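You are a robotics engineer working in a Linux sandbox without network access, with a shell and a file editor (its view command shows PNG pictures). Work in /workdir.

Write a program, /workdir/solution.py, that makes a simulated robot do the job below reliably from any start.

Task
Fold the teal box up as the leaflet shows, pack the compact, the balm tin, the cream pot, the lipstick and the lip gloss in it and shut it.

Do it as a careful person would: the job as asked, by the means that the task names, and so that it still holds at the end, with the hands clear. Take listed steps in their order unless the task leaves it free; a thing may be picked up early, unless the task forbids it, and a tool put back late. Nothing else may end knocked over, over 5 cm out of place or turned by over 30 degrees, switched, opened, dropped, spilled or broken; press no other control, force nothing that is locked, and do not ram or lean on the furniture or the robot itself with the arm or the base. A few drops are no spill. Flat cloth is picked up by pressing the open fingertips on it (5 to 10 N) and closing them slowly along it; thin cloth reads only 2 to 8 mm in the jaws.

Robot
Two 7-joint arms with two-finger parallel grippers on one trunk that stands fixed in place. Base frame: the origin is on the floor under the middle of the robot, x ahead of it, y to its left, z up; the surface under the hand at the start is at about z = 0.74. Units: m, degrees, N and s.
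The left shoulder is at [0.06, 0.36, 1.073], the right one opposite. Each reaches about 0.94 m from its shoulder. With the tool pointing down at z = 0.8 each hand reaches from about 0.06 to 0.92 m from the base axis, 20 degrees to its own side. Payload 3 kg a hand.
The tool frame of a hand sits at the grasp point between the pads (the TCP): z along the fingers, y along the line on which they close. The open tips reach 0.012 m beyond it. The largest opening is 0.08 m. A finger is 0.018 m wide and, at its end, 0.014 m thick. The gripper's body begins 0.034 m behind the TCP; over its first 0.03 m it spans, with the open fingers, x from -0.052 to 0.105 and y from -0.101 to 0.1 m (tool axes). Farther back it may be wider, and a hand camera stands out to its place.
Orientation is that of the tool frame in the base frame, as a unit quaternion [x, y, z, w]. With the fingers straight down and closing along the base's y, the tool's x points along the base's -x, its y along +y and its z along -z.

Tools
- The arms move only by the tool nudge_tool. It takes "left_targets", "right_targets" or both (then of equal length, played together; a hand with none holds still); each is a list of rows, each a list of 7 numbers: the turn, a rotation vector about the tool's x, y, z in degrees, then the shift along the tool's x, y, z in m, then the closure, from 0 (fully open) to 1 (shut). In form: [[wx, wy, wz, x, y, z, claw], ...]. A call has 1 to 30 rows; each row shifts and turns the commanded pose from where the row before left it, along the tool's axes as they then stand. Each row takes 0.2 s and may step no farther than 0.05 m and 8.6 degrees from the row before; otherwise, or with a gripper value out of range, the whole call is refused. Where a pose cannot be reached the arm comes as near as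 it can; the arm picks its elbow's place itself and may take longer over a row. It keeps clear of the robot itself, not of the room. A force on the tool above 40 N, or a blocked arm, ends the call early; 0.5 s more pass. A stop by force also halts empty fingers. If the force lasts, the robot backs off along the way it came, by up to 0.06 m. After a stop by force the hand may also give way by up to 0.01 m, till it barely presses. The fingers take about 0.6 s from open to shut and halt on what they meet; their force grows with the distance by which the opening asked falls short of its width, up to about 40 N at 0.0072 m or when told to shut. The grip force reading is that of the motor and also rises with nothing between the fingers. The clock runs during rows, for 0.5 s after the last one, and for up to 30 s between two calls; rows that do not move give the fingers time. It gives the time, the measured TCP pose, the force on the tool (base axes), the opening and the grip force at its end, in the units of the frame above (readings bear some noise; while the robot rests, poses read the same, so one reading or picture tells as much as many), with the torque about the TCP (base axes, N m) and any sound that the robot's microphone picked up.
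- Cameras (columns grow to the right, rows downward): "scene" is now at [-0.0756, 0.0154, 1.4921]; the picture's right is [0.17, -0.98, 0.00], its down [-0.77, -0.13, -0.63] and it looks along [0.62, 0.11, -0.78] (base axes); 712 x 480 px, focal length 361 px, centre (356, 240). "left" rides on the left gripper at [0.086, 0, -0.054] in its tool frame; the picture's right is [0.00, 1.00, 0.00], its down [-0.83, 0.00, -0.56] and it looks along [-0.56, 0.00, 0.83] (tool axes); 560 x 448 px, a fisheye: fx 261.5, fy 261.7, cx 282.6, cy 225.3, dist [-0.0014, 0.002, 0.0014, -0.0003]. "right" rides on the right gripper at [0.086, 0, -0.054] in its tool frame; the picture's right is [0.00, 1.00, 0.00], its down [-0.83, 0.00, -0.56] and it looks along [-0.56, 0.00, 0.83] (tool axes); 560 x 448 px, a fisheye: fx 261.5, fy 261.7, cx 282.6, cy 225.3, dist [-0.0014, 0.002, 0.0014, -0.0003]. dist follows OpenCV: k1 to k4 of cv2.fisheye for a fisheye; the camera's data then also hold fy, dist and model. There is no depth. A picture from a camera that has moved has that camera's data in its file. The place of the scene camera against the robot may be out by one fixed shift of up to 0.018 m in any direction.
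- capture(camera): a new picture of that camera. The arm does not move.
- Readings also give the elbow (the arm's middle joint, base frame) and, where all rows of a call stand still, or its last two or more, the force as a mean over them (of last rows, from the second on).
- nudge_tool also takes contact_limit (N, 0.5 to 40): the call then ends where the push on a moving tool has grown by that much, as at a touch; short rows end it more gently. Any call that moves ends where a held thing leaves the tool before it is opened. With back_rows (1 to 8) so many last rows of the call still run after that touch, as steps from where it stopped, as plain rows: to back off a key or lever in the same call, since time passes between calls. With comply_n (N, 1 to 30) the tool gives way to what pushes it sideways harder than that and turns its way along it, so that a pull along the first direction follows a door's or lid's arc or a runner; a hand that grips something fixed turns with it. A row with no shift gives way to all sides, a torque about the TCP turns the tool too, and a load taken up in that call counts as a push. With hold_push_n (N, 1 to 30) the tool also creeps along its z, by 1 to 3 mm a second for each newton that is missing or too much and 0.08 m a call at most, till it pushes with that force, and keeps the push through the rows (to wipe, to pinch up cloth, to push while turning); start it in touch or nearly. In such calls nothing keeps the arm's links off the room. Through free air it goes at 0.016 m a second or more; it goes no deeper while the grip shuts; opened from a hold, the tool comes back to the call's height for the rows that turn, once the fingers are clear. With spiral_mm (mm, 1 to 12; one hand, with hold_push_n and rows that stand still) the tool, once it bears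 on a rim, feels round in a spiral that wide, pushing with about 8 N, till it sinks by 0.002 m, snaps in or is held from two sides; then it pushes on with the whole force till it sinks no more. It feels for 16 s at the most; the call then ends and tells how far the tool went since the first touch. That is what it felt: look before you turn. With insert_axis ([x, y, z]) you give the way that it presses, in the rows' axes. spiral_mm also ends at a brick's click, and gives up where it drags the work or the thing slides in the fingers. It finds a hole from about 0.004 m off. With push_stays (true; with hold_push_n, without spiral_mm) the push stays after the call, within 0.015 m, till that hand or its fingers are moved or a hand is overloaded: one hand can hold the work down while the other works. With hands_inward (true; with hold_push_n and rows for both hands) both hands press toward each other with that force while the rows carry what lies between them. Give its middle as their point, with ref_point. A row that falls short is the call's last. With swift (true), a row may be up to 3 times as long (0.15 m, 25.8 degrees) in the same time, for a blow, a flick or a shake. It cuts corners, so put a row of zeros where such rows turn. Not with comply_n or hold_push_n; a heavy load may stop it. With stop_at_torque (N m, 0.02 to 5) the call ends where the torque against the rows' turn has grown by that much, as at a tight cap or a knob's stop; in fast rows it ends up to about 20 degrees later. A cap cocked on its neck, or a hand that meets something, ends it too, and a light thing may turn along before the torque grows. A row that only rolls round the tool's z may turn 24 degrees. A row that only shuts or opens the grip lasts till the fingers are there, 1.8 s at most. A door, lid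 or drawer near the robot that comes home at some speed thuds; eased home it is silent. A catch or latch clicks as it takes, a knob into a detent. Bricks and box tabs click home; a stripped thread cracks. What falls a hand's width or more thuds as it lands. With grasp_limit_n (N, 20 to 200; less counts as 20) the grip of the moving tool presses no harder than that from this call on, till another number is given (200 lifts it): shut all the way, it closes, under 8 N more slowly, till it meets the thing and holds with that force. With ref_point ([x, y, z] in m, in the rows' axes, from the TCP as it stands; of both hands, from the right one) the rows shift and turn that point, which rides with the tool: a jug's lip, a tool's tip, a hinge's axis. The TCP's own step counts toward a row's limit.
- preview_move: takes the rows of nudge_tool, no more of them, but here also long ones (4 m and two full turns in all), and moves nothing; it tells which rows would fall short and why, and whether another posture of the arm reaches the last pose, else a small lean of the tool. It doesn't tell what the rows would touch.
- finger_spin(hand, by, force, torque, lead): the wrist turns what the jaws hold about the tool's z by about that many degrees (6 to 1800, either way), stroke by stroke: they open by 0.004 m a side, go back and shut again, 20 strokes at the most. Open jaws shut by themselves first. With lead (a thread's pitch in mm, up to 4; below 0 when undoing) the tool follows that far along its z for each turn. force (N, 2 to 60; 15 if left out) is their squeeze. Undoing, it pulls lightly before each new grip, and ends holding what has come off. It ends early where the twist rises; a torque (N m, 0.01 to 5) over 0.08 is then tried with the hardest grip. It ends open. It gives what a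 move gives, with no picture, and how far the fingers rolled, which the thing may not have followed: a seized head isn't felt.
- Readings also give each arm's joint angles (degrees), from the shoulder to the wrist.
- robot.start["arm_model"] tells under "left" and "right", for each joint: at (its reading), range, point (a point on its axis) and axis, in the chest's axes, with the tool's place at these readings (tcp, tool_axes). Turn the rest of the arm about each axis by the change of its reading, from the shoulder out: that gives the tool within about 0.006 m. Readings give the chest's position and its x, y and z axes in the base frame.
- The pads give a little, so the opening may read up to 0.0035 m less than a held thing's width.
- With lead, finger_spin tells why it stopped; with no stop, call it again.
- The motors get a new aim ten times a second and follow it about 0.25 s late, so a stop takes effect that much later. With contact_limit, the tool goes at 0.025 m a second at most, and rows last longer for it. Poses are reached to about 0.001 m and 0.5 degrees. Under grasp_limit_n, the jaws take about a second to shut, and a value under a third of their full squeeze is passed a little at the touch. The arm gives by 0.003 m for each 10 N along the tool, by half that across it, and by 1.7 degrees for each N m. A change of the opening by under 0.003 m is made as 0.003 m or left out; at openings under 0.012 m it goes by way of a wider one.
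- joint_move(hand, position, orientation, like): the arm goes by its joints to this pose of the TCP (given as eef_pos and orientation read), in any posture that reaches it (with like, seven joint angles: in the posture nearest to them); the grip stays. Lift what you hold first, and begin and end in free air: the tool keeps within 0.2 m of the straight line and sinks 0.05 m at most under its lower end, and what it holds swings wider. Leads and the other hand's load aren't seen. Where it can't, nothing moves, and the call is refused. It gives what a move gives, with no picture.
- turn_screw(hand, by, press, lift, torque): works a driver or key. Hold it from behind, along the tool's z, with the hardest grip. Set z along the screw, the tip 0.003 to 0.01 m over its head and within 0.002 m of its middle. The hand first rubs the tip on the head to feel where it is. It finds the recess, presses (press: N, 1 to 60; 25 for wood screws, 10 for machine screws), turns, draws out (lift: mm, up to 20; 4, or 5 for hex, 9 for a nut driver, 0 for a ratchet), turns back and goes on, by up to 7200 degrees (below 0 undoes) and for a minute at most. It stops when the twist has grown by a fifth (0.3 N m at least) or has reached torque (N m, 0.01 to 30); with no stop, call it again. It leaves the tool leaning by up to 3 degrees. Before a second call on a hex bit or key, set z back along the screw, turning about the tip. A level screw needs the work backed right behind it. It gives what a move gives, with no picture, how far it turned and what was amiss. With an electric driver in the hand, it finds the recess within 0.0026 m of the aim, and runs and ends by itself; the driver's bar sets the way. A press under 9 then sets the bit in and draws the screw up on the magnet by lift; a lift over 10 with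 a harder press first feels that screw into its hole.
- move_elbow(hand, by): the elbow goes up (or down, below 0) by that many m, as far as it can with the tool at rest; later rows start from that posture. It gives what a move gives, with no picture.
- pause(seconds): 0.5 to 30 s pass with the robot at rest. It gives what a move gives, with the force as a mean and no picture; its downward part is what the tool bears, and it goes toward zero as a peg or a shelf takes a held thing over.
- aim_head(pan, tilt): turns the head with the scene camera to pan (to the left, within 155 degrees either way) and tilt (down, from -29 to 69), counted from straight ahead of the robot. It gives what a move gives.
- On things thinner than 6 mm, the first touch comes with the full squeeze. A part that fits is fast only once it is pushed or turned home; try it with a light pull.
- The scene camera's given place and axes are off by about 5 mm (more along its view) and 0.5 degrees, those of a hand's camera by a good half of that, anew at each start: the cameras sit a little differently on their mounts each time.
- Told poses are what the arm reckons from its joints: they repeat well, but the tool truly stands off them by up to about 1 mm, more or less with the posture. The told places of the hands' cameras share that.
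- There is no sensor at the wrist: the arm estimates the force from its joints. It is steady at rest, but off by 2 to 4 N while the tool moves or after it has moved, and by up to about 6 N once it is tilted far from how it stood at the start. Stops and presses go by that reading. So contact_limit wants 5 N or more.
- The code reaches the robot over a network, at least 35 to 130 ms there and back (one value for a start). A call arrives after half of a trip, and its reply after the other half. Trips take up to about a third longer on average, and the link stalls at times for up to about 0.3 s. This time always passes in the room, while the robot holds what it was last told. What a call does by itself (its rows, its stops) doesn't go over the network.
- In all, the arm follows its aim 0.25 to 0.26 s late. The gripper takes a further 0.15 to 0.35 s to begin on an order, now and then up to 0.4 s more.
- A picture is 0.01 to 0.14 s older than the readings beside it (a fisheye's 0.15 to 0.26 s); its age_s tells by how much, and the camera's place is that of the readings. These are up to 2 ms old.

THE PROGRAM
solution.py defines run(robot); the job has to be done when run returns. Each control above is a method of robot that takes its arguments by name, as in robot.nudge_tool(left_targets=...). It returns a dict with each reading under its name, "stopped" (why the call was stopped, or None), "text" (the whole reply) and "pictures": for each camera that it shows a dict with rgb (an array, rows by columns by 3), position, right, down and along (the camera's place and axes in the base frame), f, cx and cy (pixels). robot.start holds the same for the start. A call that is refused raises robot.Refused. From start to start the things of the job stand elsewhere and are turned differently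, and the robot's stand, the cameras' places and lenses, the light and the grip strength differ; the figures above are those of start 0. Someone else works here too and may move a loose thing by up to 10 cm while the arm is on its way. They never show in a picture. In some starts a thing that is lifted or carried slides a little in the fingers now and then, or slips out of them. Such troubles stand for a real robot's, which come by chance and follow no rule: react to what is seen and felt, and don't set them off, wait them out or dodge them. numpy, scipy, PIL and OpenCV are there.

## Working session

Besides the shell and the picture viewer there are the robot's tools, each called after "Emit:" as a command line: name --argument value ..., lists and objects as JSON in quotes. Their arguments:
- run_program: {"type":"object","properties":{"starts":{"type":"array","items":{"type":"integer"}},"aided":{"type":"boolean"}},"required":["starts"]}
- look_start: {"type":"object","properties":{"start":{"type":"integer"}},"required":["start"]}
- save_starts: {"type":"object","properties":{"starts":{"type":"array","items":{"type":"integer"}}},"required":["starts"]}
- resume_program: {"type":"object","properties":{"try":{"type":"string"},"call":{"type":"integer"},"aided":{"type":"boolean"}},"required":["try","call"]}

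Start 0 reads:
clock: 0.0
left_eef_pos: [0.379, 0.3691, 1.0352]
left_orientation: [0.0, 1.0, 0.0, 0.0]
left_wrist_force: [0.0, 0.0, 0.0]
left_wrist_torque: [0.0, 0.0, 0.0]
left_opening: 0.08
left_gripper_force: 0.1
left_joint angles: [-5.5, -40.3, 3.9, 161.0, 2.9, 59.3, -4.1]
left_elbow: [-0.08, 0.3411, 1.3667]
right_eef_pos: [0.5929, -0.0257, 1.0482]
right_orientation: [0.0, 1.0, 0.0, 0.0]
right_wrist_force: [0.0, 0.0, 0.0]
right_wrist_torque: [0.0, 0.0, 0.0]
right_opening: 0.08
right_gripper_force: 0.0
right_joint angles: [27.7, 15.1, 4.9, 102.0, -1.4, 63.0, 33.0]
right_elbow: [0.1999, -0.2791, 1.357]
chest position: [0.0002, -0.0001, 1.073]
chest axes: [[1.0, 0.0, 0.0], [0.0, 1.0, 0.0], [0.0, 0.0, 1.0]]
head pan, tilt: [9.9, 51.0]
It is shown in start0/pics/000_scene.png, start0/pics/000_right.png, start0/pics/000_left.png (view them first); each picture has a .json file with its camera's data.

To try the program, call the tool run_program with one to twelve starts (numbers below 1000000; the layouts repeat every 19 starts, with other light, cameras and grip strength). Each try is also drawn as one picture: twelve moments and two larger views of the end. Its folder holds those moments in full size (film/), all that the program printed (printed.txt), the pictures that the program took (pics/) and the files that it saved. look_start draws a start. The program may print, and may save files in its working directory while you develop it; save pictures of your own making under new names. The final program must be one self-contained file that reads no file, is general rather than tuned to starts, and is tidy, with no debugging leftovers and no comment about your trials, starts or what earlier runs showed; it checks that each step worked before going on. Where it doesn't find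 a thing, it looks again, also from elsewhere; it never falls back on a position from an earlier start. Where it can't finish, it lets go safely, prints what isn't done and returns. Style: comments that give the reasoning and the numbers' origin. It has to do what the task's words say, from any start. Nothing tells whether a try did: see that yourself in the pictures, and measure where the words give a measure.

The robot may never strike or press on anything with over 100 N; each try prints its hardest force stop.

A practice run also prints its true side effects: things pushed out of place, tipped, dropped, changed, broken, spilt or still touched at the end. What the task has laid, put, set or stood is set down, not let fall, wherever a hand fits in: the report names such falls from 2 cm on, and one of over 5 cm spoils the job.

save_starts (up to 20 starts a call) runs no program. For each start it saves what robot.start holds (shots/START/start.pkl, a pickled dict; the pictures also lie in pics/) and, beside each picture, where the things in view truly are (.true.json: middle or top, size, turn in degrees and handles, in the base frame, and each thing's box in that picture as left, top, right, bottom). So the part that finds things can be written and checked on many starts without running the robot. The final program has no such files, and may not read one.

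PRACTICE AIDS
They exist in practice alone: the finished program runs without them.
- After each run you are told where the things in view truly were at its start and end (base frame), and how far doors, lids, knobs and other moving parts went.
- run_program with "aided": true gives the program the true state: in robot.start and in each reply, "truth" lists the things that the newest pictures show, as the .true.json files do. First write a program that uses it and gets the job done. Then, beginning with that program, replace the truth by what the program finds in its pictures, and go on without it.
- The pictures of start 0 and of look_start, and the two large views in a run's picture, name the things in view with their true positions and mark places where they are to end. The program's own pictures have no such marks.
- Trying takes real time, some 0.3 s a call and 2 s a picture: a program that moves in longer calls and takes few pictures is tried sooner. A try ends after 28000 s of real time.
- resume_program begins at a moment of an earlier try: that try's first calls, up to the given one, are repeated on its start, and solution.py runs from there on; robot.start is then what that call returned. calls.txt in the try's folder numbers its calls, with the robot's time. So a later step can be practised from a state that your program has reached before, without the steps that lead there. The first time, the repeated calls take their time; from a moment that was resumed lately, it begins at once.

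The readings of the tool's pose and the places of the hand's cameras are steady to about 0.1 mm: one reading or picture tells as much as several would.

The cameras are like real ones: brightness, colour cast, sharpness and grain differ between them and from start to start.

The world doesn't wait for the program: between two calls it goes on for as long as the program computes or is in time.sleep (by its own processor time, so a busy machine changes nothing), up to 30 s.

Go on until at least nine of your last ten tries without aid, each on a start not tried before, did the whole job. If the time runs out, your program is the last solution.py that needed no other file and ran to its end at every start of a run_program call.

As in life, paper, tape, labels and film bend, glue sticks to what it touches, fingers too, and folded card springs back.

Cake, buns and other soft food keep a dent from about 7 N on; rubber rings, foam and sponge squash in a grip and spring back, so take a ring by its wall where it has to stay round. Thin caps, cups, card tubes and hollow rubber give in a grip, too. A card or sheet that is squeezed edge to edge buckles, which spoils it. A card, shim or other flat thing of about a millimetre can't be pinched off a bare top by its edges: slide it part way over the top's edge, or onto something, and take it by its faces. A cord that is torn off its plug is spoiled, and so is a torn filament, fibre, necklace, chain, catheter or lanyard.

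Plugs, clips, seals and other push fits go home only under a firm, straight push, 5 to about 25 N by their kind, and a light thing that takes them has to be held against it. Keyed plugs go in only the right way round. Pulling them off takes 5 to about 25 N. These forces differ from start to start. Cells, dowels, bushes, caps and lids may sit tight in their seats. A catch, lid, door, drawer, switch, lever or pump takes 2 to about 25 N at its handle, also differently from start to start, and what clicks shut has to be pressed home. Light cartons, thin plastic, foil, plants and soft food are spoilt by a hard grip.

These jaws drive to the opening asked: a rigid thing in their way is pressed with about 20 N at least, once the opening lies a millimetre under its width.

```bash
cd /workdir; ls -laR . | head -50; cat start0/pics/*.json; nproc; free -g; python3 --version
```

```text
.:
total 16
drwxr-xr-x  4 agent agent 4096 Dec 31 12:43 .
drwxr-xr-x 22 root  root  4096 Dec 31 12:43 ..
drwxr-xr-x  2 agent agent 4096 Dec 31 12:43 pics
drwxr-xr-x  3 agent agent 4096 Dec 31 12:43 start0

./pics:
total 8
drwxr-xr-x 2 agent agent 4096 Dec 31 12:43 .
drwxr-xr-x 4 agent agent 4096 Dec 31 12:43 ..

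./start0:
total 12
drwxr-xr-x 3 agent agent 4096 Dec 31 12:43 .
drwxr-xr-x 4 agent agent 4096 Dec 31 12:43 ..
drwxr-xr-x 2 agent agent 4096 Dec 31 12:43 pics

./start0/pics:
total 1268
drwxr-xr-x 2 agent agent   4096 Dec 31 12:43 .
drwxr-xr-x 3 agent agent   4096 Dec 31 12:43 ..
-rw-r--r-- 1 agent agent    271 Jan  1  1970 000_left.json
-rw-r--r-- 1 agent agent 380919 Jan  1  1970 000_left.png
-rw-r--r-- 1 agent agent    269 Jan  1  1970 000_right.json
-rw-r--r-- 1 agent agent 362711 Jan  1  1970 000_right.png
-rw-r--r-- 1 agent agent    196 Jan  1  1970 000_scene.json
-rw-r--r-- 1 agent agent 529766 Jan  1  1970 000_scene.png
{"position": [0.2921, 0.3691, 1.0883], "right": [-0.0008, 1.0, -0.0012], "down": [0.8265, 0.0012, 0.563], "along": [0.563, -0.0006, -0.8265], "f": 261.5, "cx": 282.6, "cy": 225.3, "fy": 261.7, "dist": [-0.0014, 0.002, 0.0014, -0.0003], "model": "fisheye", "age_s": 0.188}{"position": [0.507, -0.0257, 1.1034], "right": [-0.0012, 1.0, -0.0008], "down": [0.8271, 0.0014, 0.562], "along": [0.562, 0.0001, -0.8271], "f": 261.5, "cx": 282.6, "cy": 225.3, "fy": 261.7, "dist": [-0.0014, 0.002, 0.0014, -0.0003], "model": "fisheye", "age_s": 0.18}{"position": [-0.0756, 0.0154, 1.4921], "right": [0.1726, -0.985, 0.0], "down": [-0.765, -0.1341, -0.6299], "along": [0.6204, 0.1087, -0.7767], "f": 361.2, "cx": 356.0, "cy": 240.0, "age_s": 0.03}2
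               total        used        free      shared  buff/cache   available
Mem:               3           0           3           0           0           3
Swap:              0           0           0
Python 3.13.15
```

View /workdir/start0/pics/000_scene.png

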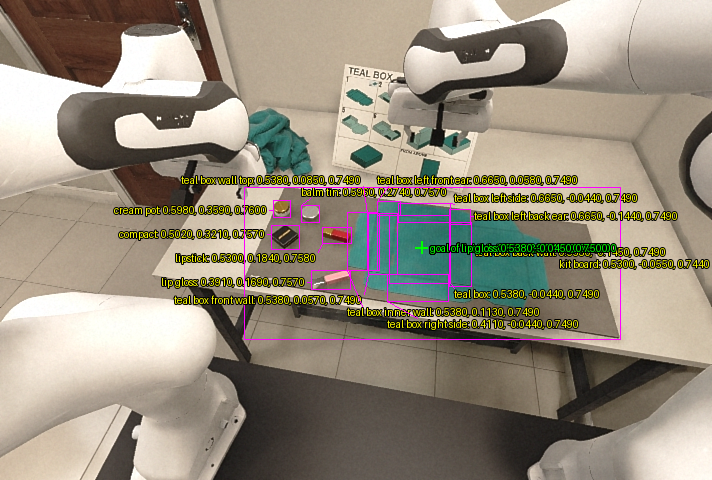

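View /workdir/start0/pics/000_right.png

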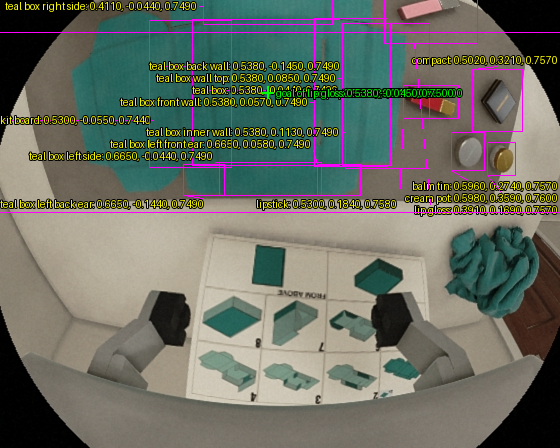

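View /workdir/start0/pics/000_left.png

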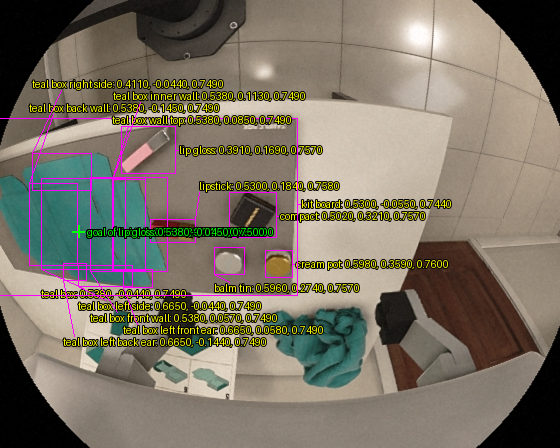

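Emit:
save_starts --starts '[0,1,2,3,4,5,6,7,8,9,10,11,12,13,14,15,16,17,18]'

```text
shots/0: start.pkl, pics/000_scene.true.json, pics/000_right.true.json, pics/000_left.true.json
shots/1: start.pkl, pics/000_scene.true.json, pics/000_right.true.json, pics/000_left.true.json
shots/2: start.pkl, pics/000_scene.true.json, pics/000_right.true.json, pics/000_left.true.json
shots/3: start.pkl, pics/000_scene.true.json, pics/000_right.true.json, pics/000_left.true.json
shots/4: start.pkl, pics/000_scene.true.json, pics/000_right.true.json, pics/000_left.true.json
shots/5: start.pkl, pics/000_scene.true.json, pics/000_right.true.json, pics/000_left.true.json
shots/6: start.pkl, pics/000_scene.true.json, pics/000_right.true.json, pics/000_left.true.json
shots/7: start.pkl, pics/000_scene.true.json, pics/000_right.true.json, pics/000_left.true.json
shots/8: start.pkl, pics/000_scene.true.json, pics/000_right.true.json, pics/000_left.true.json
shots/9: start.pkl, pics/000_scene.true.json, pics/000_right.true.json, pics/000_left.true.json
shots/10: start.pkl, pics/000_scene.true.json, pics/000_right.true.json, pics/000_left.true.json
shots/11: start.pkl, pics/000_scene.true.json, pics/000_right.true.json, pics/000_left.true.json
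shots/12: start.pkl, pics/000_scene.true.json, pics/000_right.true.json, pics/000_left.true.json
shots/13: start.pkl, pics/000_scene.true.json, pics/000_right.true.json, pics/000_left.true.json
shots/14: start.pkl, pics/000_scene.true.json, pics/000_right.true.json, pics/000_left.true.json
shots/15: start.pkl, pics/000_scene.true.json, pics/000_right.true.json, pics/000_left.true.json
shots/16: start.pkl, pics/000_scene.true.json, pics/000_right.true.json, pics/000_left.true.json
shots/17: start.pkl, pics/000_scene.true.json, pics/000_right.true.json, pics/000_left.true.json
shots/18: start.pkl, pics/000_scene.true.json, pics/000_right.true.json, pics/000_left.true.json
```

```bash
cd /workdir; ls -R shots | head -30; cat shots/0/pics/*scene*.true.json
```

```text
shots:
0
1
10
11
12
13
14
15
16
17
18
2
3
4
5
6
7
8
9

shots/0:
pics
start.pkl

shots/0/pics:
000_left.json
000_left.png
000_left.true.json
000_right.json
{"time_s": 0.0, "things": [{"name": "teal box", "centre": [0.538, -0.044, 0.749], "size": [0.202, 0.149, 0.002], "yaw": 180.0, "tilt": 0, "foot_top_z": [0.748, 0.75], "box": [389, 215, 450, 283]}, {"name": "compact", "centre": [0.502, 0.321, 0.757], "size": [0.054, 0.054, 0.018], "yaw": 148.0, "tilt": 0, "foot_top_z": [0.748, 0.766], "box": [271, 225, 299, 249]}, {"name": "teal box inside", "top": [0.538, -0.045, 0.75], "size": [0.176, 0.116], "yaw": 180.0}, {"name": "balm tin", "centre": [0.596, 0.274, 0.757], "size": [0.05, 0.05, 0.019], "yaw": -25.0, "tilt": 0, "foot_top_z": [0.748, 0.767], "box": [301, 205, 319, 222]}, {"name": "cream pot", "centre": [0.598, 0.359, 0.76], "size": [0.044, 0.044, 0.024], "yaw": 39.0, "tilt": 0, "foot_top_z": [0.748, 0.772], "box": [273, 200, 290, 217]}, {"name": "lipstick", "centre": [0.53, 0.184, 0.758], "size": [0.074,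 0.021, 0.021], "yaw": -98.0, "tilt": 0, "foot_top_z": [0.748, 0.769], "box": [322, 227, 351, 243]}, {"name": "lip gloss", "centre": [0.391, 0.169, 0.757], "size": [0.096, 0.018, 0.018], "yaw": 118.0, "tilt": 0, "foot_top_z": [0.748, 0.766], "box": [311, 270, 350, 289]}, {"name": "teal box left side", "centre": [0.665, -0.044, 0.749], "moves": "turns", "axis": [0.0, -1.0, 0.0], "pivot": [0.639, -0.044, 0.749], "now": 0.0, "shut_open": [90.0, 0.0], "box": [398, 203, 450, 222]}, {"name": "kit board", "centre": [0.53, -0.055, 0.744], "size": [0.88, 0.34, 0.008], "yaw": -90.0, "tilt": 0, "foot_top_z": [0.74, 0.748], "box": [244, 187, 620, 339]}, {"name": "teal box front wall", "centre": [0.538, 0.057, 0.749], "moves": "turns", "axis": [1.0, 0.0, 0.0], "pivot": [0.538, 0.031, 0.749], "now": -0.0, "shut_open": [90.0, 0.0], "box": [368, 213, 397, 274]}, {"name": "teal box left front ear", "centre": [0.665, 0.058, 0.749], "handles": [[0.654, 0.08, 0.749]], "moves": "turns", "axis": [1.0, 0.0, 0.0], "pivot": [0.665, 0.028, 0.749], "now": -0.0, "shut_open": [90.0, 0.0], "box": [377, 201, 400, 215]}, {"name": "teal box wall top", "centre": [0.538, 0.085, 0.749], "moves": "turns", "axis": [1.0, 0.0, 0.0], "pivot": [0.538, 0.083, 0.749], "now": -0.0, "shut_open": [90.0, 0.0], "box": [367, 213, 379, 270]}, {"name": "teal box back wall", "centre": [0.538, -0.145, 0.749], "moves": "turns", "axis": [-1.0, 0.0, 0.0], "pivot": [0.538, -0.118, 0.749], "now": -0.0, "shut_open": [90.0, 0.0], "box": [449, 222, 471, 286]}, {"name": "teal box left back ear", "centre": [0.665, -0.144, 0.749], "handles": [[0.654, -0.165, 0.749]], "moves": "turns", "axis": [-1.0, 0.0, 0.0], "pivot": [0.665, -0.116, 0.749], "now": 0.0, "shut_open": [90.0, 0.0], "box": [449, 209, 470, 224]}, {"name": "teal box inner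 wall", "centre": [0.538, 0.113, 0.749], "handles": [[0.538, 0.131, 0.749]], "moves": "turns", "axis": [1.0, 0.0, 0.0], "pivot": [0.538, 0.088, 0.749], "now": -0.0, "shut_open": [90.0, 0.0], "box": [347, 212, 377, 270]}, {"name": "teal box right side", "centre": [0.411, -0.044, 0.749], "moves": "turns", "axis": [0.0, 1.0, 0.0], "pivot": [0.437, -0.044, 0.749], "now": 0.0, "shut_open": [90.0, 0.0], "box": [387, 274, 448, 301]}]}
```

```bash
cd /workdir; cat > show.py <<'E'
import json,sys,glob
def things(s):
    d={}
    for f in sorted(glob.glob(f'shots/{s}/pics/*.true.json')):
        for t in json.load(open(f))['things']:
            t=dict(t);t.pop('box',None);d[t['name']]=t
    return d
if __name__=='__main__':
  for s in sys.argv[1:]:
    print('==',s)
    for k,t in sorted(things(s).items()): print(t)
E
python3 show.py 0 1 2; python3 -c "
import pickle
d=pickle.load(open('shots/0/start.pkl','rb'))
for k,v in d.items():
    if k!='pictures': print(k,v)
print({k:list(v) for k,v in d['pictures'].items()})
"
```

```text
== 0
{'name': 'balm tin', 'centre': [0.596, 0.274, 0.757], 'size': [0.05, 0.05, 0.019], 'yaw': -25.0, 'tilt': 0, 'foot_top_z': [0.748, 0.767]}
{'name': 'compact', 'centre': [0.502, 0.321, 0.757], 'size': [0.054, 0.054, 0.018], 'yaw': 148.0, 'tilt': 0, 'foot_top_z': [0.748, 0.766]}
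{'name': 'cream pot', 'centre': [0.598, 0.359, 0.76], 'size': [0.044, 0.044, 0.024], 'yaw': 39.0, 'tilt': 0, 'foot_top_z': [0.748, 0.772]}
{'name': 'kit board', 'centre': [0.53, -0.055, 0.744], 'size': [0.88, 0.34, 0.008], 'yaw': -90.0, 'tilt': 0, 'foot_top_z': [0.74, 0.748]}
{'name': 'lip gloss', 'centre': [0.391, 0.169, 0.757], 'size': [0.096, 0.018, 0.018], 'yaw': 118.0, 'tilt': 0, 'foot_top_z': [0.748, 0.766]}
{'name': 'lipstick', 'centre': [0.53, 0.184, 0.758], 'size': [0.074, 0.021, 0.021], 'yaw': -98.0, 'tilt': 0, 'foot_top_z': [0.748, 0.769]}
{'name': 'teal box', 'centre': [0.538, -0.044, 0.749], 'size': [0.202, 0.149, 0.002], 'yaw': 180.0, 'tilt': 0, 'foot_top_z': [0.748, 0.75]}
{'name': 'teal box back wall', 'centre': [0.538, -0.145, 0.749], 'moves': 'turns', 'axis': [-1.0, 0.0, 0.0], 'pivot': [0.538, -0.118, 0.749], 'now': -0.0, 'shut_open': [90.0, 0.0]}
{'name': 'teal box front wall', 'centre': [0.538, 0.057, 0.749], 'moves': 'turns', 'axis': [1.0, 0.0, 0.0], 'pivot': [0.538, 0.031, 0.749], 'now': -0.0, 'shut_open': [90.0, 0.0]}
{'name': 'teal box inner wall', 'centre': [0.538, 0.113, 0.749], 'handles': [[0.538, 0.131, 0.749]], 'moves': 'turns', 'axis': [1.0, 0.0, 0.0], 'pivot': [0.538, 0.088, 0.749], 'now': -0.0, 'shut_open': [90.0, 0.0]}
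{'name': 'teal box inside', 'top': [0.538, -0.045, 0.75], 'size': [0.176, 0.116], 'yaw': 180.0}
{'name': 'teal box left back ear', 'centre': [0.665, -0.144, 0.749], 'handles': [[0.654, -0.165, 0.749]], 'moves': 'turns', 'axis': [-1.0, 0.0, 0.0], 'pivot': [0.665, -0.116, 0.749], 'now': 0.0, 'shut_open': [90.0, 0.0]}
{'name': 'teal box left front ear', 'centre': [0.665, 0.058, 0.749], 'handles': [[0.654, 0.08, 0.749]], 'moves': 'turns', 'axis': [1.0, 0.0, 0.0], 'pivot': [0.665, 0.028, 0.749], 'now': -0.0, 'shut_open': [90.0, 0.0]}
{'name': 'teal box left side', 'centre': [0.665, -0.044, 0.749], 'moves': 'turns', 'axis': [0.0, -1.0, 0.0], 'pivot': [0.639, -0.044, 0.749], 'now': 0.0, 'shut_open': [90.0, 0.0]}
{'name': 'teal box right side', 'centre': [0.411, -0.044, 0.749], 'moves': 'turns', 'axis': [0.0, 1.0, 0.0], 'pivot': [0.437, -0.044, 0.749], 'now': 0.0, 'shut_open': [90.0, 0.0]}
{'name': 'teal box wall top', 'centre': [0.538, 0.085, 0.749], 'moves': 'turns', 'axis': [1.0, 0.0, 0.0], 'pivot': [0.538, 0.083, 0.749], 'now': -0.0, 'shut_open': [90.0, 0.0]}
== 1
{'name': 'balm tin', 'centre': [0.647, 0.299, 0.757], 'size': [0.05, 0.05, 0.019], 'yaw': 169.0, 'tilt': 0, 'foot_top_z': [0.748, 0.767]}
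{'name': 'compact', 'centre': [0.714, 0.193, 0.757], 'size': [0.054, 0.054, 0.018], 'yaw': 1.0, 'tilt': 0, 'foot_top_z': [0.748, 0.766]}
{'name': 'cream pot', 'centre': [0.541, 0.344, 0.76], 'size': [0.044, 0.044, 0.024], 'yaw': 172.0, 'tilt': 0, 'foot_top_z': [0.748, 0.772]}
{'name': 'kit board', 'centre': [0.58, -0.055, 0.744], 'size': [0.88, 0.34, 0.008], 'yaw': -90.0, 'tilt': 0, 'foot_top_z': [0.74, 0.748]}
{'name': 'lip gloss', 'centre': [0.457, 0.257, 0.757], 'size': [0.096, 0.018, 0.018], 'yaw': 153.0, 'tilt': 0, 'foot_top_z': [0.748, 0.766]}
{'name': 'lipstick', 'centre': [0.583, 0.216, 0.758], 'size': [0.074, 0.021, 0.021], 'yaw': 36.0, 'tilt': 0, 'foot_top_z': [0.748, 0.769]}
{'name': 'teal box', 'centre': [0.588, -0.044, 0.749], 'size': [0.202, 0.149, 0.002], 'yaw': 180.0, 'tilt': 0, 'foot_top_z': [0.748, 0.75]}
{'name': 'teal box back wall', 'centre': [0.588, -0.145, 0.749], 'moves': 'turns', 'axis': [-1.0, 0.0, 0.0], 'pivot': [0.588, -0.118, 0.749], 'now': -0.0, 'shut_open': [90.0, 0.0]}
{'name': 'teal box inside', 'top': [0.588, -0.045, 0.75], 'size': [0.176, 0.116], 'yaw': 180.0}
{'name': 'teal box left back ear', 'centre': [0.715, -0.144, 0.749], 'handles': [[0.704, -0.165, 0.749]], 'moves': 'turns', 'axis': [-1.0, 0.0, 0.0], 'pivot': [0.716, -0.116, 0.749], 'now': 0.0, 'shut_open': [90.0, 0.0]}
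{'name': 'teal box left lid wing', 'centre': [0.706, -0.245, 0.749], 'handles': [[0.723, -0.258, 0.749]], 'moves': 'turns', 'axis': [0.0, -1.0, 0.0], 'pivot': [0.686, -0.242, 0.749], 'now': 0.0, 'shut_open': [90.0, 0.0]}
{'name': 'teal box left side', 'centre': [0.715, -0.044, 0.749], 'moves': 'turns', 'axis': [0.0, -1.0, 0.0], 'pivot': [0.689, -0.044, 0.749], 'now': 0.0, 'shut_open': [90.0, 0.0]}
{'name': 'teal box lid', 'centre': [0.588, -0.242, 0.749], 'moves': 'turns', 'axis': [-1.0, 0.0, 0.0], 'pivot': [0.588, -0.17, 0.749], 'now': 0.0, 'shut_open': [90.0, 0.0]}
{'name': 'teal box right back ear', 'centre': [0.461, -0.144, 0.749], 'handles': [[0.466, -0.165, 0.749]], 'moves': 'turns', 'axis': [-1.0, 0.0, 0.0], 'pivot': [0.461, -0.116, 0.749], 'now': 0.0, 'shut_open': [90.0, 0.0]}
{'name': 'teal box right lid wing', 'centre': [0.47, -0.245, 0.749], 'handles': [[0.454, -0.258, 0.749]], 'moves': 'turns', 'axis': [0.0, 1.0, 0.0], 'pivot': [0.491, -0.242, 0.749], 'now': 0.0, 'shut_open': [90.0, 0.0]}
{'name': 'teal box right side', 'centre': [0.461, -0.044, 0.749], 'moves': 'turns', 'axis': [0.0, 1.0, 0.0], 'pivot': [0.487, -0.044, 0.749], 'now': 0.0, 'shut_open': [90.0, 0.0]}
== 2
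{'name': 'balm tin', 'centre': [0.588, 0.212, 0.757], 'size': [0.05, 0.05, 0.019], 'yaw': -53.0, 'tilt': 0, 'foot_top_z': [0.748, 0.767]}
{'name': 'compact', 'centre': [0.607, 0.061, 0.756], 'size': [0.054, 0.054, 0.018], 'yaw': -42.0, 'tilt': 11, 'foot_top_z': [0.74, 0.772]}
{'name': 'cream pot', 'centre': [0.34, 0.065, 0.76], 'size': [0.044, 0.044, 0.024], 'yaw': 15.0, 'tilt': 0, 'foot_top_z': [0.748, 0.772]}
{'name': 'flat box leaflet', 'centre': [0.802, -0.098, 0.873], 'size': [0.42, 0.193, 0.265], 'yaw': -82.0, 'tilt': 0, 'foot_top_z': [0.74, 1.005]}
{'name': 'kit board', 'centre': [0.43, -0.205, 0.744], 'size': [0.88, 0.34, 0.008], 'yaw': -90.0, 'tilt': 0, 'foot_top_z': [0.74, 0.748]}
{'name': 'lip gloss', 'centre': [0.261, 0.067, 0.757], 'size': [0.096, 0.018, 0.018], 'yaw': 90.0, 'tilt': 0, 'foot_top_z': [0.748, 0.766]}
{'name': 'lipstick', 'centre': [0.398, 0.132, 0.758], 'size': [0.074, 0.021, 0.021], 'yaw': 103.0, 'tilt': 0, 'foot_top_z': [0.748, 0.769]}
{'name': 'teal box', 'centre': [0.438, -0.194, 0.749], 'size': [0.202, 0.149, 0.002], 'yaw': -180.0, 'tilt': 0, 'foot_top_z': [0.748, 0.75]}
{'name': 'teal box back wall', 'centre': [0.438, -0.295, 0.749], 'moves': 'turns', 'axis': [-1.0, 0.0, 0.0], 'pivot': [0.438, -0.268, 0.749], 'now': -0.0, 'shut_open': [90.0, 0.0]}
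{'name': 'teal box front wall', 'centre': [0.438, -0.093, 0.749], 'moves': 'turns', 'axis': [1.0, 0.0, 0.0], 'pivot': [0.438, -0.119, 0.749], 'now': -0.0, 'shut_open': [90.0, 0.0]}
{'name': 'teal box inside', 'top': [0.438, -0.195, 0.75], 'size': [0.176, 0.116], 'yaw': -180.0}
{'name': 'teal box left back ear', 'centre': [0.565, -0.294, 0.749], 'handles': [[0.554, -0.315, 0.749]], 'moves': 'turns', 'axis': [-1.0, 0.0, 0.0], 'pivot': [0.565, -0.266, 0.749], 'now': 0.0, 'shut_open': [90.0, 0.0]}
{'name': 'teal box left front ear', 'centre': [0.565, -0.092, 0.749], 'handles': [[0.554, -0.07, 0.749]], 'moves': 'turns', 'axis': [1.0, 0.0, 0.0], 'pivot': [0.565, -0.122, 0.749], 'now': -0.0, 'shut_open': [90.0, 0.0]}
{'name': 'teal box left lid wing', 'centre': [0.556, -0.395, 0.749], 'handles': [[0.572, -0.408, 0.749]], 'moves': 'turns', 'axis': [0.0, -1.0, 0.0], 'pivot': [0.535, -0.392, 0.749], 'now': 0.0, 'shut_open': [90.0, 0.0]}
{'name': 'teal box left side', 'centre': [0.565, -0.194, 0.749], 'moves': 'turns', 'axis': [0.0, -1.0, 0.0], 'pivot': [0.539, -0.194, 0.749], 'now': 0.0, 'shut_open': [90.0, 0.0]}
{'name': 'teal box wall top', 'centre': [0.438, -0.065, 0.749], 'moves': 'turns', 'axis': [1.0, 0.0, 0.0], 'pivot': [0.438, -0.067, 0.749], 'now': 0.0, 'shut_open': [90.0, 0.0]}
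stopped None
text clock: 0.0
left_eef_pos: [0.379, 0.3691, 1.0352]
left_orientation: [0.0, 1.0, 0.0, 0.0]
left_wrist_force: [0.0, 0.0, 0.0]
left_wrist_torque: [0.0, 0.0, 0.0]
left_opening: 0.08
left_gripper_force: 0.1
left_joint angles: [-5.5, -40.3, 3.9, 161.0, 2.9, 59.3, -4.1]
left_elbow: [-0.08, 0.3411, 1.3667]
right_eef_pos: [0.5929, -0.0257, 1.0482]
right_orientation: [0.0, 1.0, 0.0, 0.0]
right_wrist_force: [0.0, 0.0, 0.0]
right_wrist_torque: [0.0, 0.0, 0.0]
right_opening: 0.08
right_gripper_force: 0.0
right_joint angles: [27.7, 15.1, 4.9, 102.0, -1.4, 63.0, 33.0]
right_elbow: [0.1999, -0.2791, 1.357]
chest position: [0.0002, -0.0001, 1.073]
chest axes: [[1.0, 0.0, 0.0], [0.0, 1.0, 0.0], [0.0, 0.0, 1.0]]
head pan, tilt: [9.9, 51.0]
clock 0.0
left_eef_pos [0.379, 0.3691, 1.0352]
left_orientation [0.0, 1.0, 0.0, 0.0]
left_wrist_force [0.0, 0.0, 0.0]
left_wrist_torque [0.0, 0.0, 0.0]
left_opening 0.08
left_gripper_force 0.1
left_joint angles [-5.5, -40.3, 3.9, 161.0, 2.9, 59.3, -4.1]
left_elbow [-0.08, 0.3411, 1.3667]
right_eef_pos [0.5929, -0.0257, 1.0482]
right_orientation [0.0, 1.0, 0.0, 0.0]
right_wrist_force [0.0, 0.0, 0.0]
right_wrist_torque [0.0, 0.0, 0.0]
right_opening 0.08
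right_gripper_force 0.0
right_joint angles [27.7, 15.1, 4.9, 102.0, -1.4, 63.0, 33.0]
right_elbow [0.1999, -0.2791, 1.357]
chest position [0.0002, -0.0001, 1.073]
chest axes [[1.0, 0.0, 0.0], [0.0, 1.0, 0.0], [0.0, 0.0, 1.0]]
head pan, tilt [9.9, 51.0]
arm_model {'left': {'at': [-5.54, -40.3, 3.88, 160.95, 2.94, 59.29, -4.1], 'range': [[-164.0, 164.0], [-99.0, 99.0], [-164.0, 164.0], [6.0, 174.0], [-164.0, 164.0], [-33.0, 179.0], [-209.0, 119.0]], 'point': [[0.06, 0.36, 0.0], [0.06, 0.36, 0.0], [-0.1434, 0.3403, 0.241], [-0.0804, 0.3408, 0.2943], [0.2912, 0.363, 0.1691], [0.2912, 0.363, 0.1691], [0.3791, 0.3692, 0.0622]], 'axis': [[0.0, 0.0, -1.0], [-0.0966, 0.9953, 0.0], [0.6437, 0.0625, -0.7627], [-0.045, 0.998, 0.0438], [-0.8578, -0.0611, 0.5104], [-0.0712, 0.9975, -0.0003], [-0.0004, 0.0003, 1.0]], 'slides': [False, False, False, False, False, False, False], 'tcp': [0.3791, 0.3692, -0.0378], 'tool_axes': [[-1.0, 0.0003, -0.0004], [0.0003, 1.0, -0.0003], [0.0004, -0.0003, -1.0]]}, 'right': {'at': [27.66, 15.11, 4.9, 102.01, -1.44, 62.97, 33.04], 'range': [[-164.0, 164.0], [-99.0, 99.0], [-164.0, 164.0], [6.0, 174.0], [-164.0, 164.0], [-33.0, 179.0], [-209.0, 119.0]], 'point': [[0.06, -0.36, 0.0], [0.06, -0.36, 0.0], [0.133, -0.3218, 0.3051], [0.2, -0.2787, 0.2836], [0.5192, -0.0735, 0.1823], [0.5192, -0.0735, 0.1823], [0.5929, -0.0256, 0.0753]], 'axis': [[0.0, 0.0, 1.0], [-0.4642, 0.8857, 0.0], [0.231, 0.121, 0.9654], [-0.5355, 0.8442, 0.0223], [0.7465, 0.4855, -0.455], [-0.5452, 0.8383, -0.0001], [-0.0006, -0.0005, -1.0]], 'slides': [False, False, False, False, False, False, False], 'tcp': [0.5929, -0.0256, -0.0247], 'tool_axes': [[-1.0, -0.0001, 0.0006], [-0.0001, 1.0, -0.0005], [-0.0006, -0.0005, -1.0]]}}
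{'scene': ['position', 'right', 'down', 'along', 'f', 'cx', 'cy', 'age_s', 'rgb'], 'right': ['position', 'right', 'down', 'along', 'f', 'cx', 'cy', 'fy', 'dist', 'model', 'age_s', 'rgb'], 'left': ['position', 'right', 'down', 'along', 'f', 'cx', 'cy', 'fy', 'dist', 'model', 'age_s', 'rgb']}
```

```bash
cd /workdir; python3 -c "
from show import *
import pickle
for s in range(19):
    d=things(s); st=pickle.load(open(f'shots/{s}/start.pkl','rb'))
    print(s, [ (k,d[k]['centre'],d[k]['size'],d[k]['yaw']) for k in d if k.endswith('box') or k=='kit board'], st['left_eef_pos'],st['right_eef_pos'],st['chest position'],st['head pan, tilt'])
    print('     ',[ (k,d[k]['centre'],d[k]['size'],d[k]['yaw']) for k in d if 'box' not in k and k!='kit board'])
"
python3 -c "
from PIL import Image
import pickle
W=Image.new('RGB',(712*3,480*3))
for i in range(9):
    st=pickle.load(open(f'shots/{i}/start.pkl','rb'))
    W.paste(Image.fromarray(st['pictures']['scene']['rgb']),(712*(i%3),480*(i//3)))
W.save('m.png')
st=pickle.load(open(f'shots/0/start.pkl','rb'))
Image.fromarray(st['pictures']['right']['rgb']).rotate(180).resize((1680,1344),Image.BICUBIC).save('m2.png')
"
```

```text
0 [('teal box', [0.538, -0.044, 0.749], [0.202, 0.149, 0.002], 180.0), ('kit board', [0.53, -0.055, 0.744], [0.88, 0.34, 0.008], -90.0)] [0.379, 0.3691, 1.0352] [0.5929, -0.0257, 1.0482] [0.0002, -0.0001, 1.073] [9.9, 51.0]
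      [('compact', [0.502, 0.321, 0.757], [0.054, 0.054, 0.018], 148.0), ('balm tin', [0.596, 0.274, 0.757], [0.05, 0.05, 0.019], -25.0), ('cream pot', [0.598, 0.359, 0.76], [0.044, 0.044, 0.024], 39.0), ('lipstick', [0.53, 0.184, 0.758], [0.074, 0.021, 0.021], -98.0), ('lip gloss', [0.391, 0.169, 0.757], [0.096, 0.018, 0.018], 118.0)]
1 [('teal box', [0.588, -0.044, 0.749], [0.202, 0.149, 0.002], 180.0), ('kit board', [0.58, -0.055, 0.744], [0.88, 0.34, 0.008], -90.0)] [0.4912, 0.4933, 1.0612] [0.5955, -0.1199, 0.9967] [0.0001, 0.0, 1.073] [7.3, 48.0]
      [('compact', [0.714, 0.193, 0.757], [0.054, 0.054, 0.018], 1.0), ('balm tin', [0.647, 0.299, 0.757], [0.05, 0.05, 0.019], 169.0), ('cream pot', [0.541, 0.344, 0.76], [0.044, 0.044, 0.024], 172.0), ('lipstick', [0.583, 0.216, 0.758], [0.074, 0.021, 0.021], 36.0), ('lip gloss', [0.457, 0.257, 0.757], [0.096, 0.018, 0.018], 153.0)]
2 [('teal box', [0.438, -0.194, 0.749], [0.202, 0.149, 0.002], -180.0), ('kit board', [0.43, -0.205, 0.744], [0.88, 0.34, 0.008], -90.0)] [0.5018, 0.2739, 1.0857] [0.6111, -0.2205, 1.0341] [-0.0001, 0.0, 1.0729] [0.3, 55.2]
      [('compact', [0.607, 0.061, 0.756], [0.054, 0.054, 0.018], -42.0), ('balm tin', [0.588, 0.212, 0.757], [0.05, 0.05, 0.019], -53.0), ('cream pot', [0.34, 0.065, 0.76], [0.044, 0.044, 0.024], 15.0), ('lipstick', [0.398, 0.132, 0.758], [0.074, 0.021, 0.021], 103.0), ('lip gloss', [0.261, 0.067, 0.757], [0.096, 0.018, 0.018], 90.0)]
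3 [('teal box', [0.483, -0.13, 0.749], [0.202, 0.149, 0.002], -179.0), ('kit board', [0.475, -0.141, 0.744], [0.88, 0.34, 0.008], -89.0)] [0.4692, 0.3414, 1.0074] [0.5766, -0.1416, 0.9892] [-0.0, 0.0002, 1.0729] [10.2, 52.2]
      [('compact', [0.645, 0.122, 0.757], [0.054, 0.054, 0.018], -96.0), ('balm tin', [0.651, 0.271, 0.755], [0.05, 0.05, 0.019], 150.0), ('cream pot', [0.505, 0.26, 0.76], [0.044, 0.044, 0.024], -73.0), ('lipstick', [0.578, 0.112, 0.758], [0.074, 0.021, 0.021], -109.0), ('lip gloss', [0.343, 0.115, 0.757], [0.096, 0.018, 0.018], -35.0)]
4 [('teal box', [0.488, -0.144, 0.749], [0.202, 0.149, 0.002], -180.0), ('kit board', [0.48, -0.155, 0.744], [0.88, 0.34, 0.008], -90.0)] [0.5546, 0.3666, 1.0224] [0.5961, -0.178, 1.0499] [0.0001, 0.0001, 1.0728] [-5.9, 55.3]Traceback (most recent call last):
  File "<string>", line 7, in <module>
    print('     ',[ (k,d[k]['centre'],d[k]['size'],d[k]['yaw']) for k in d if 'box' not in k and k!='kit board'])
                                      ~~~~^^^^^^^^
KeyError: 'size'
```

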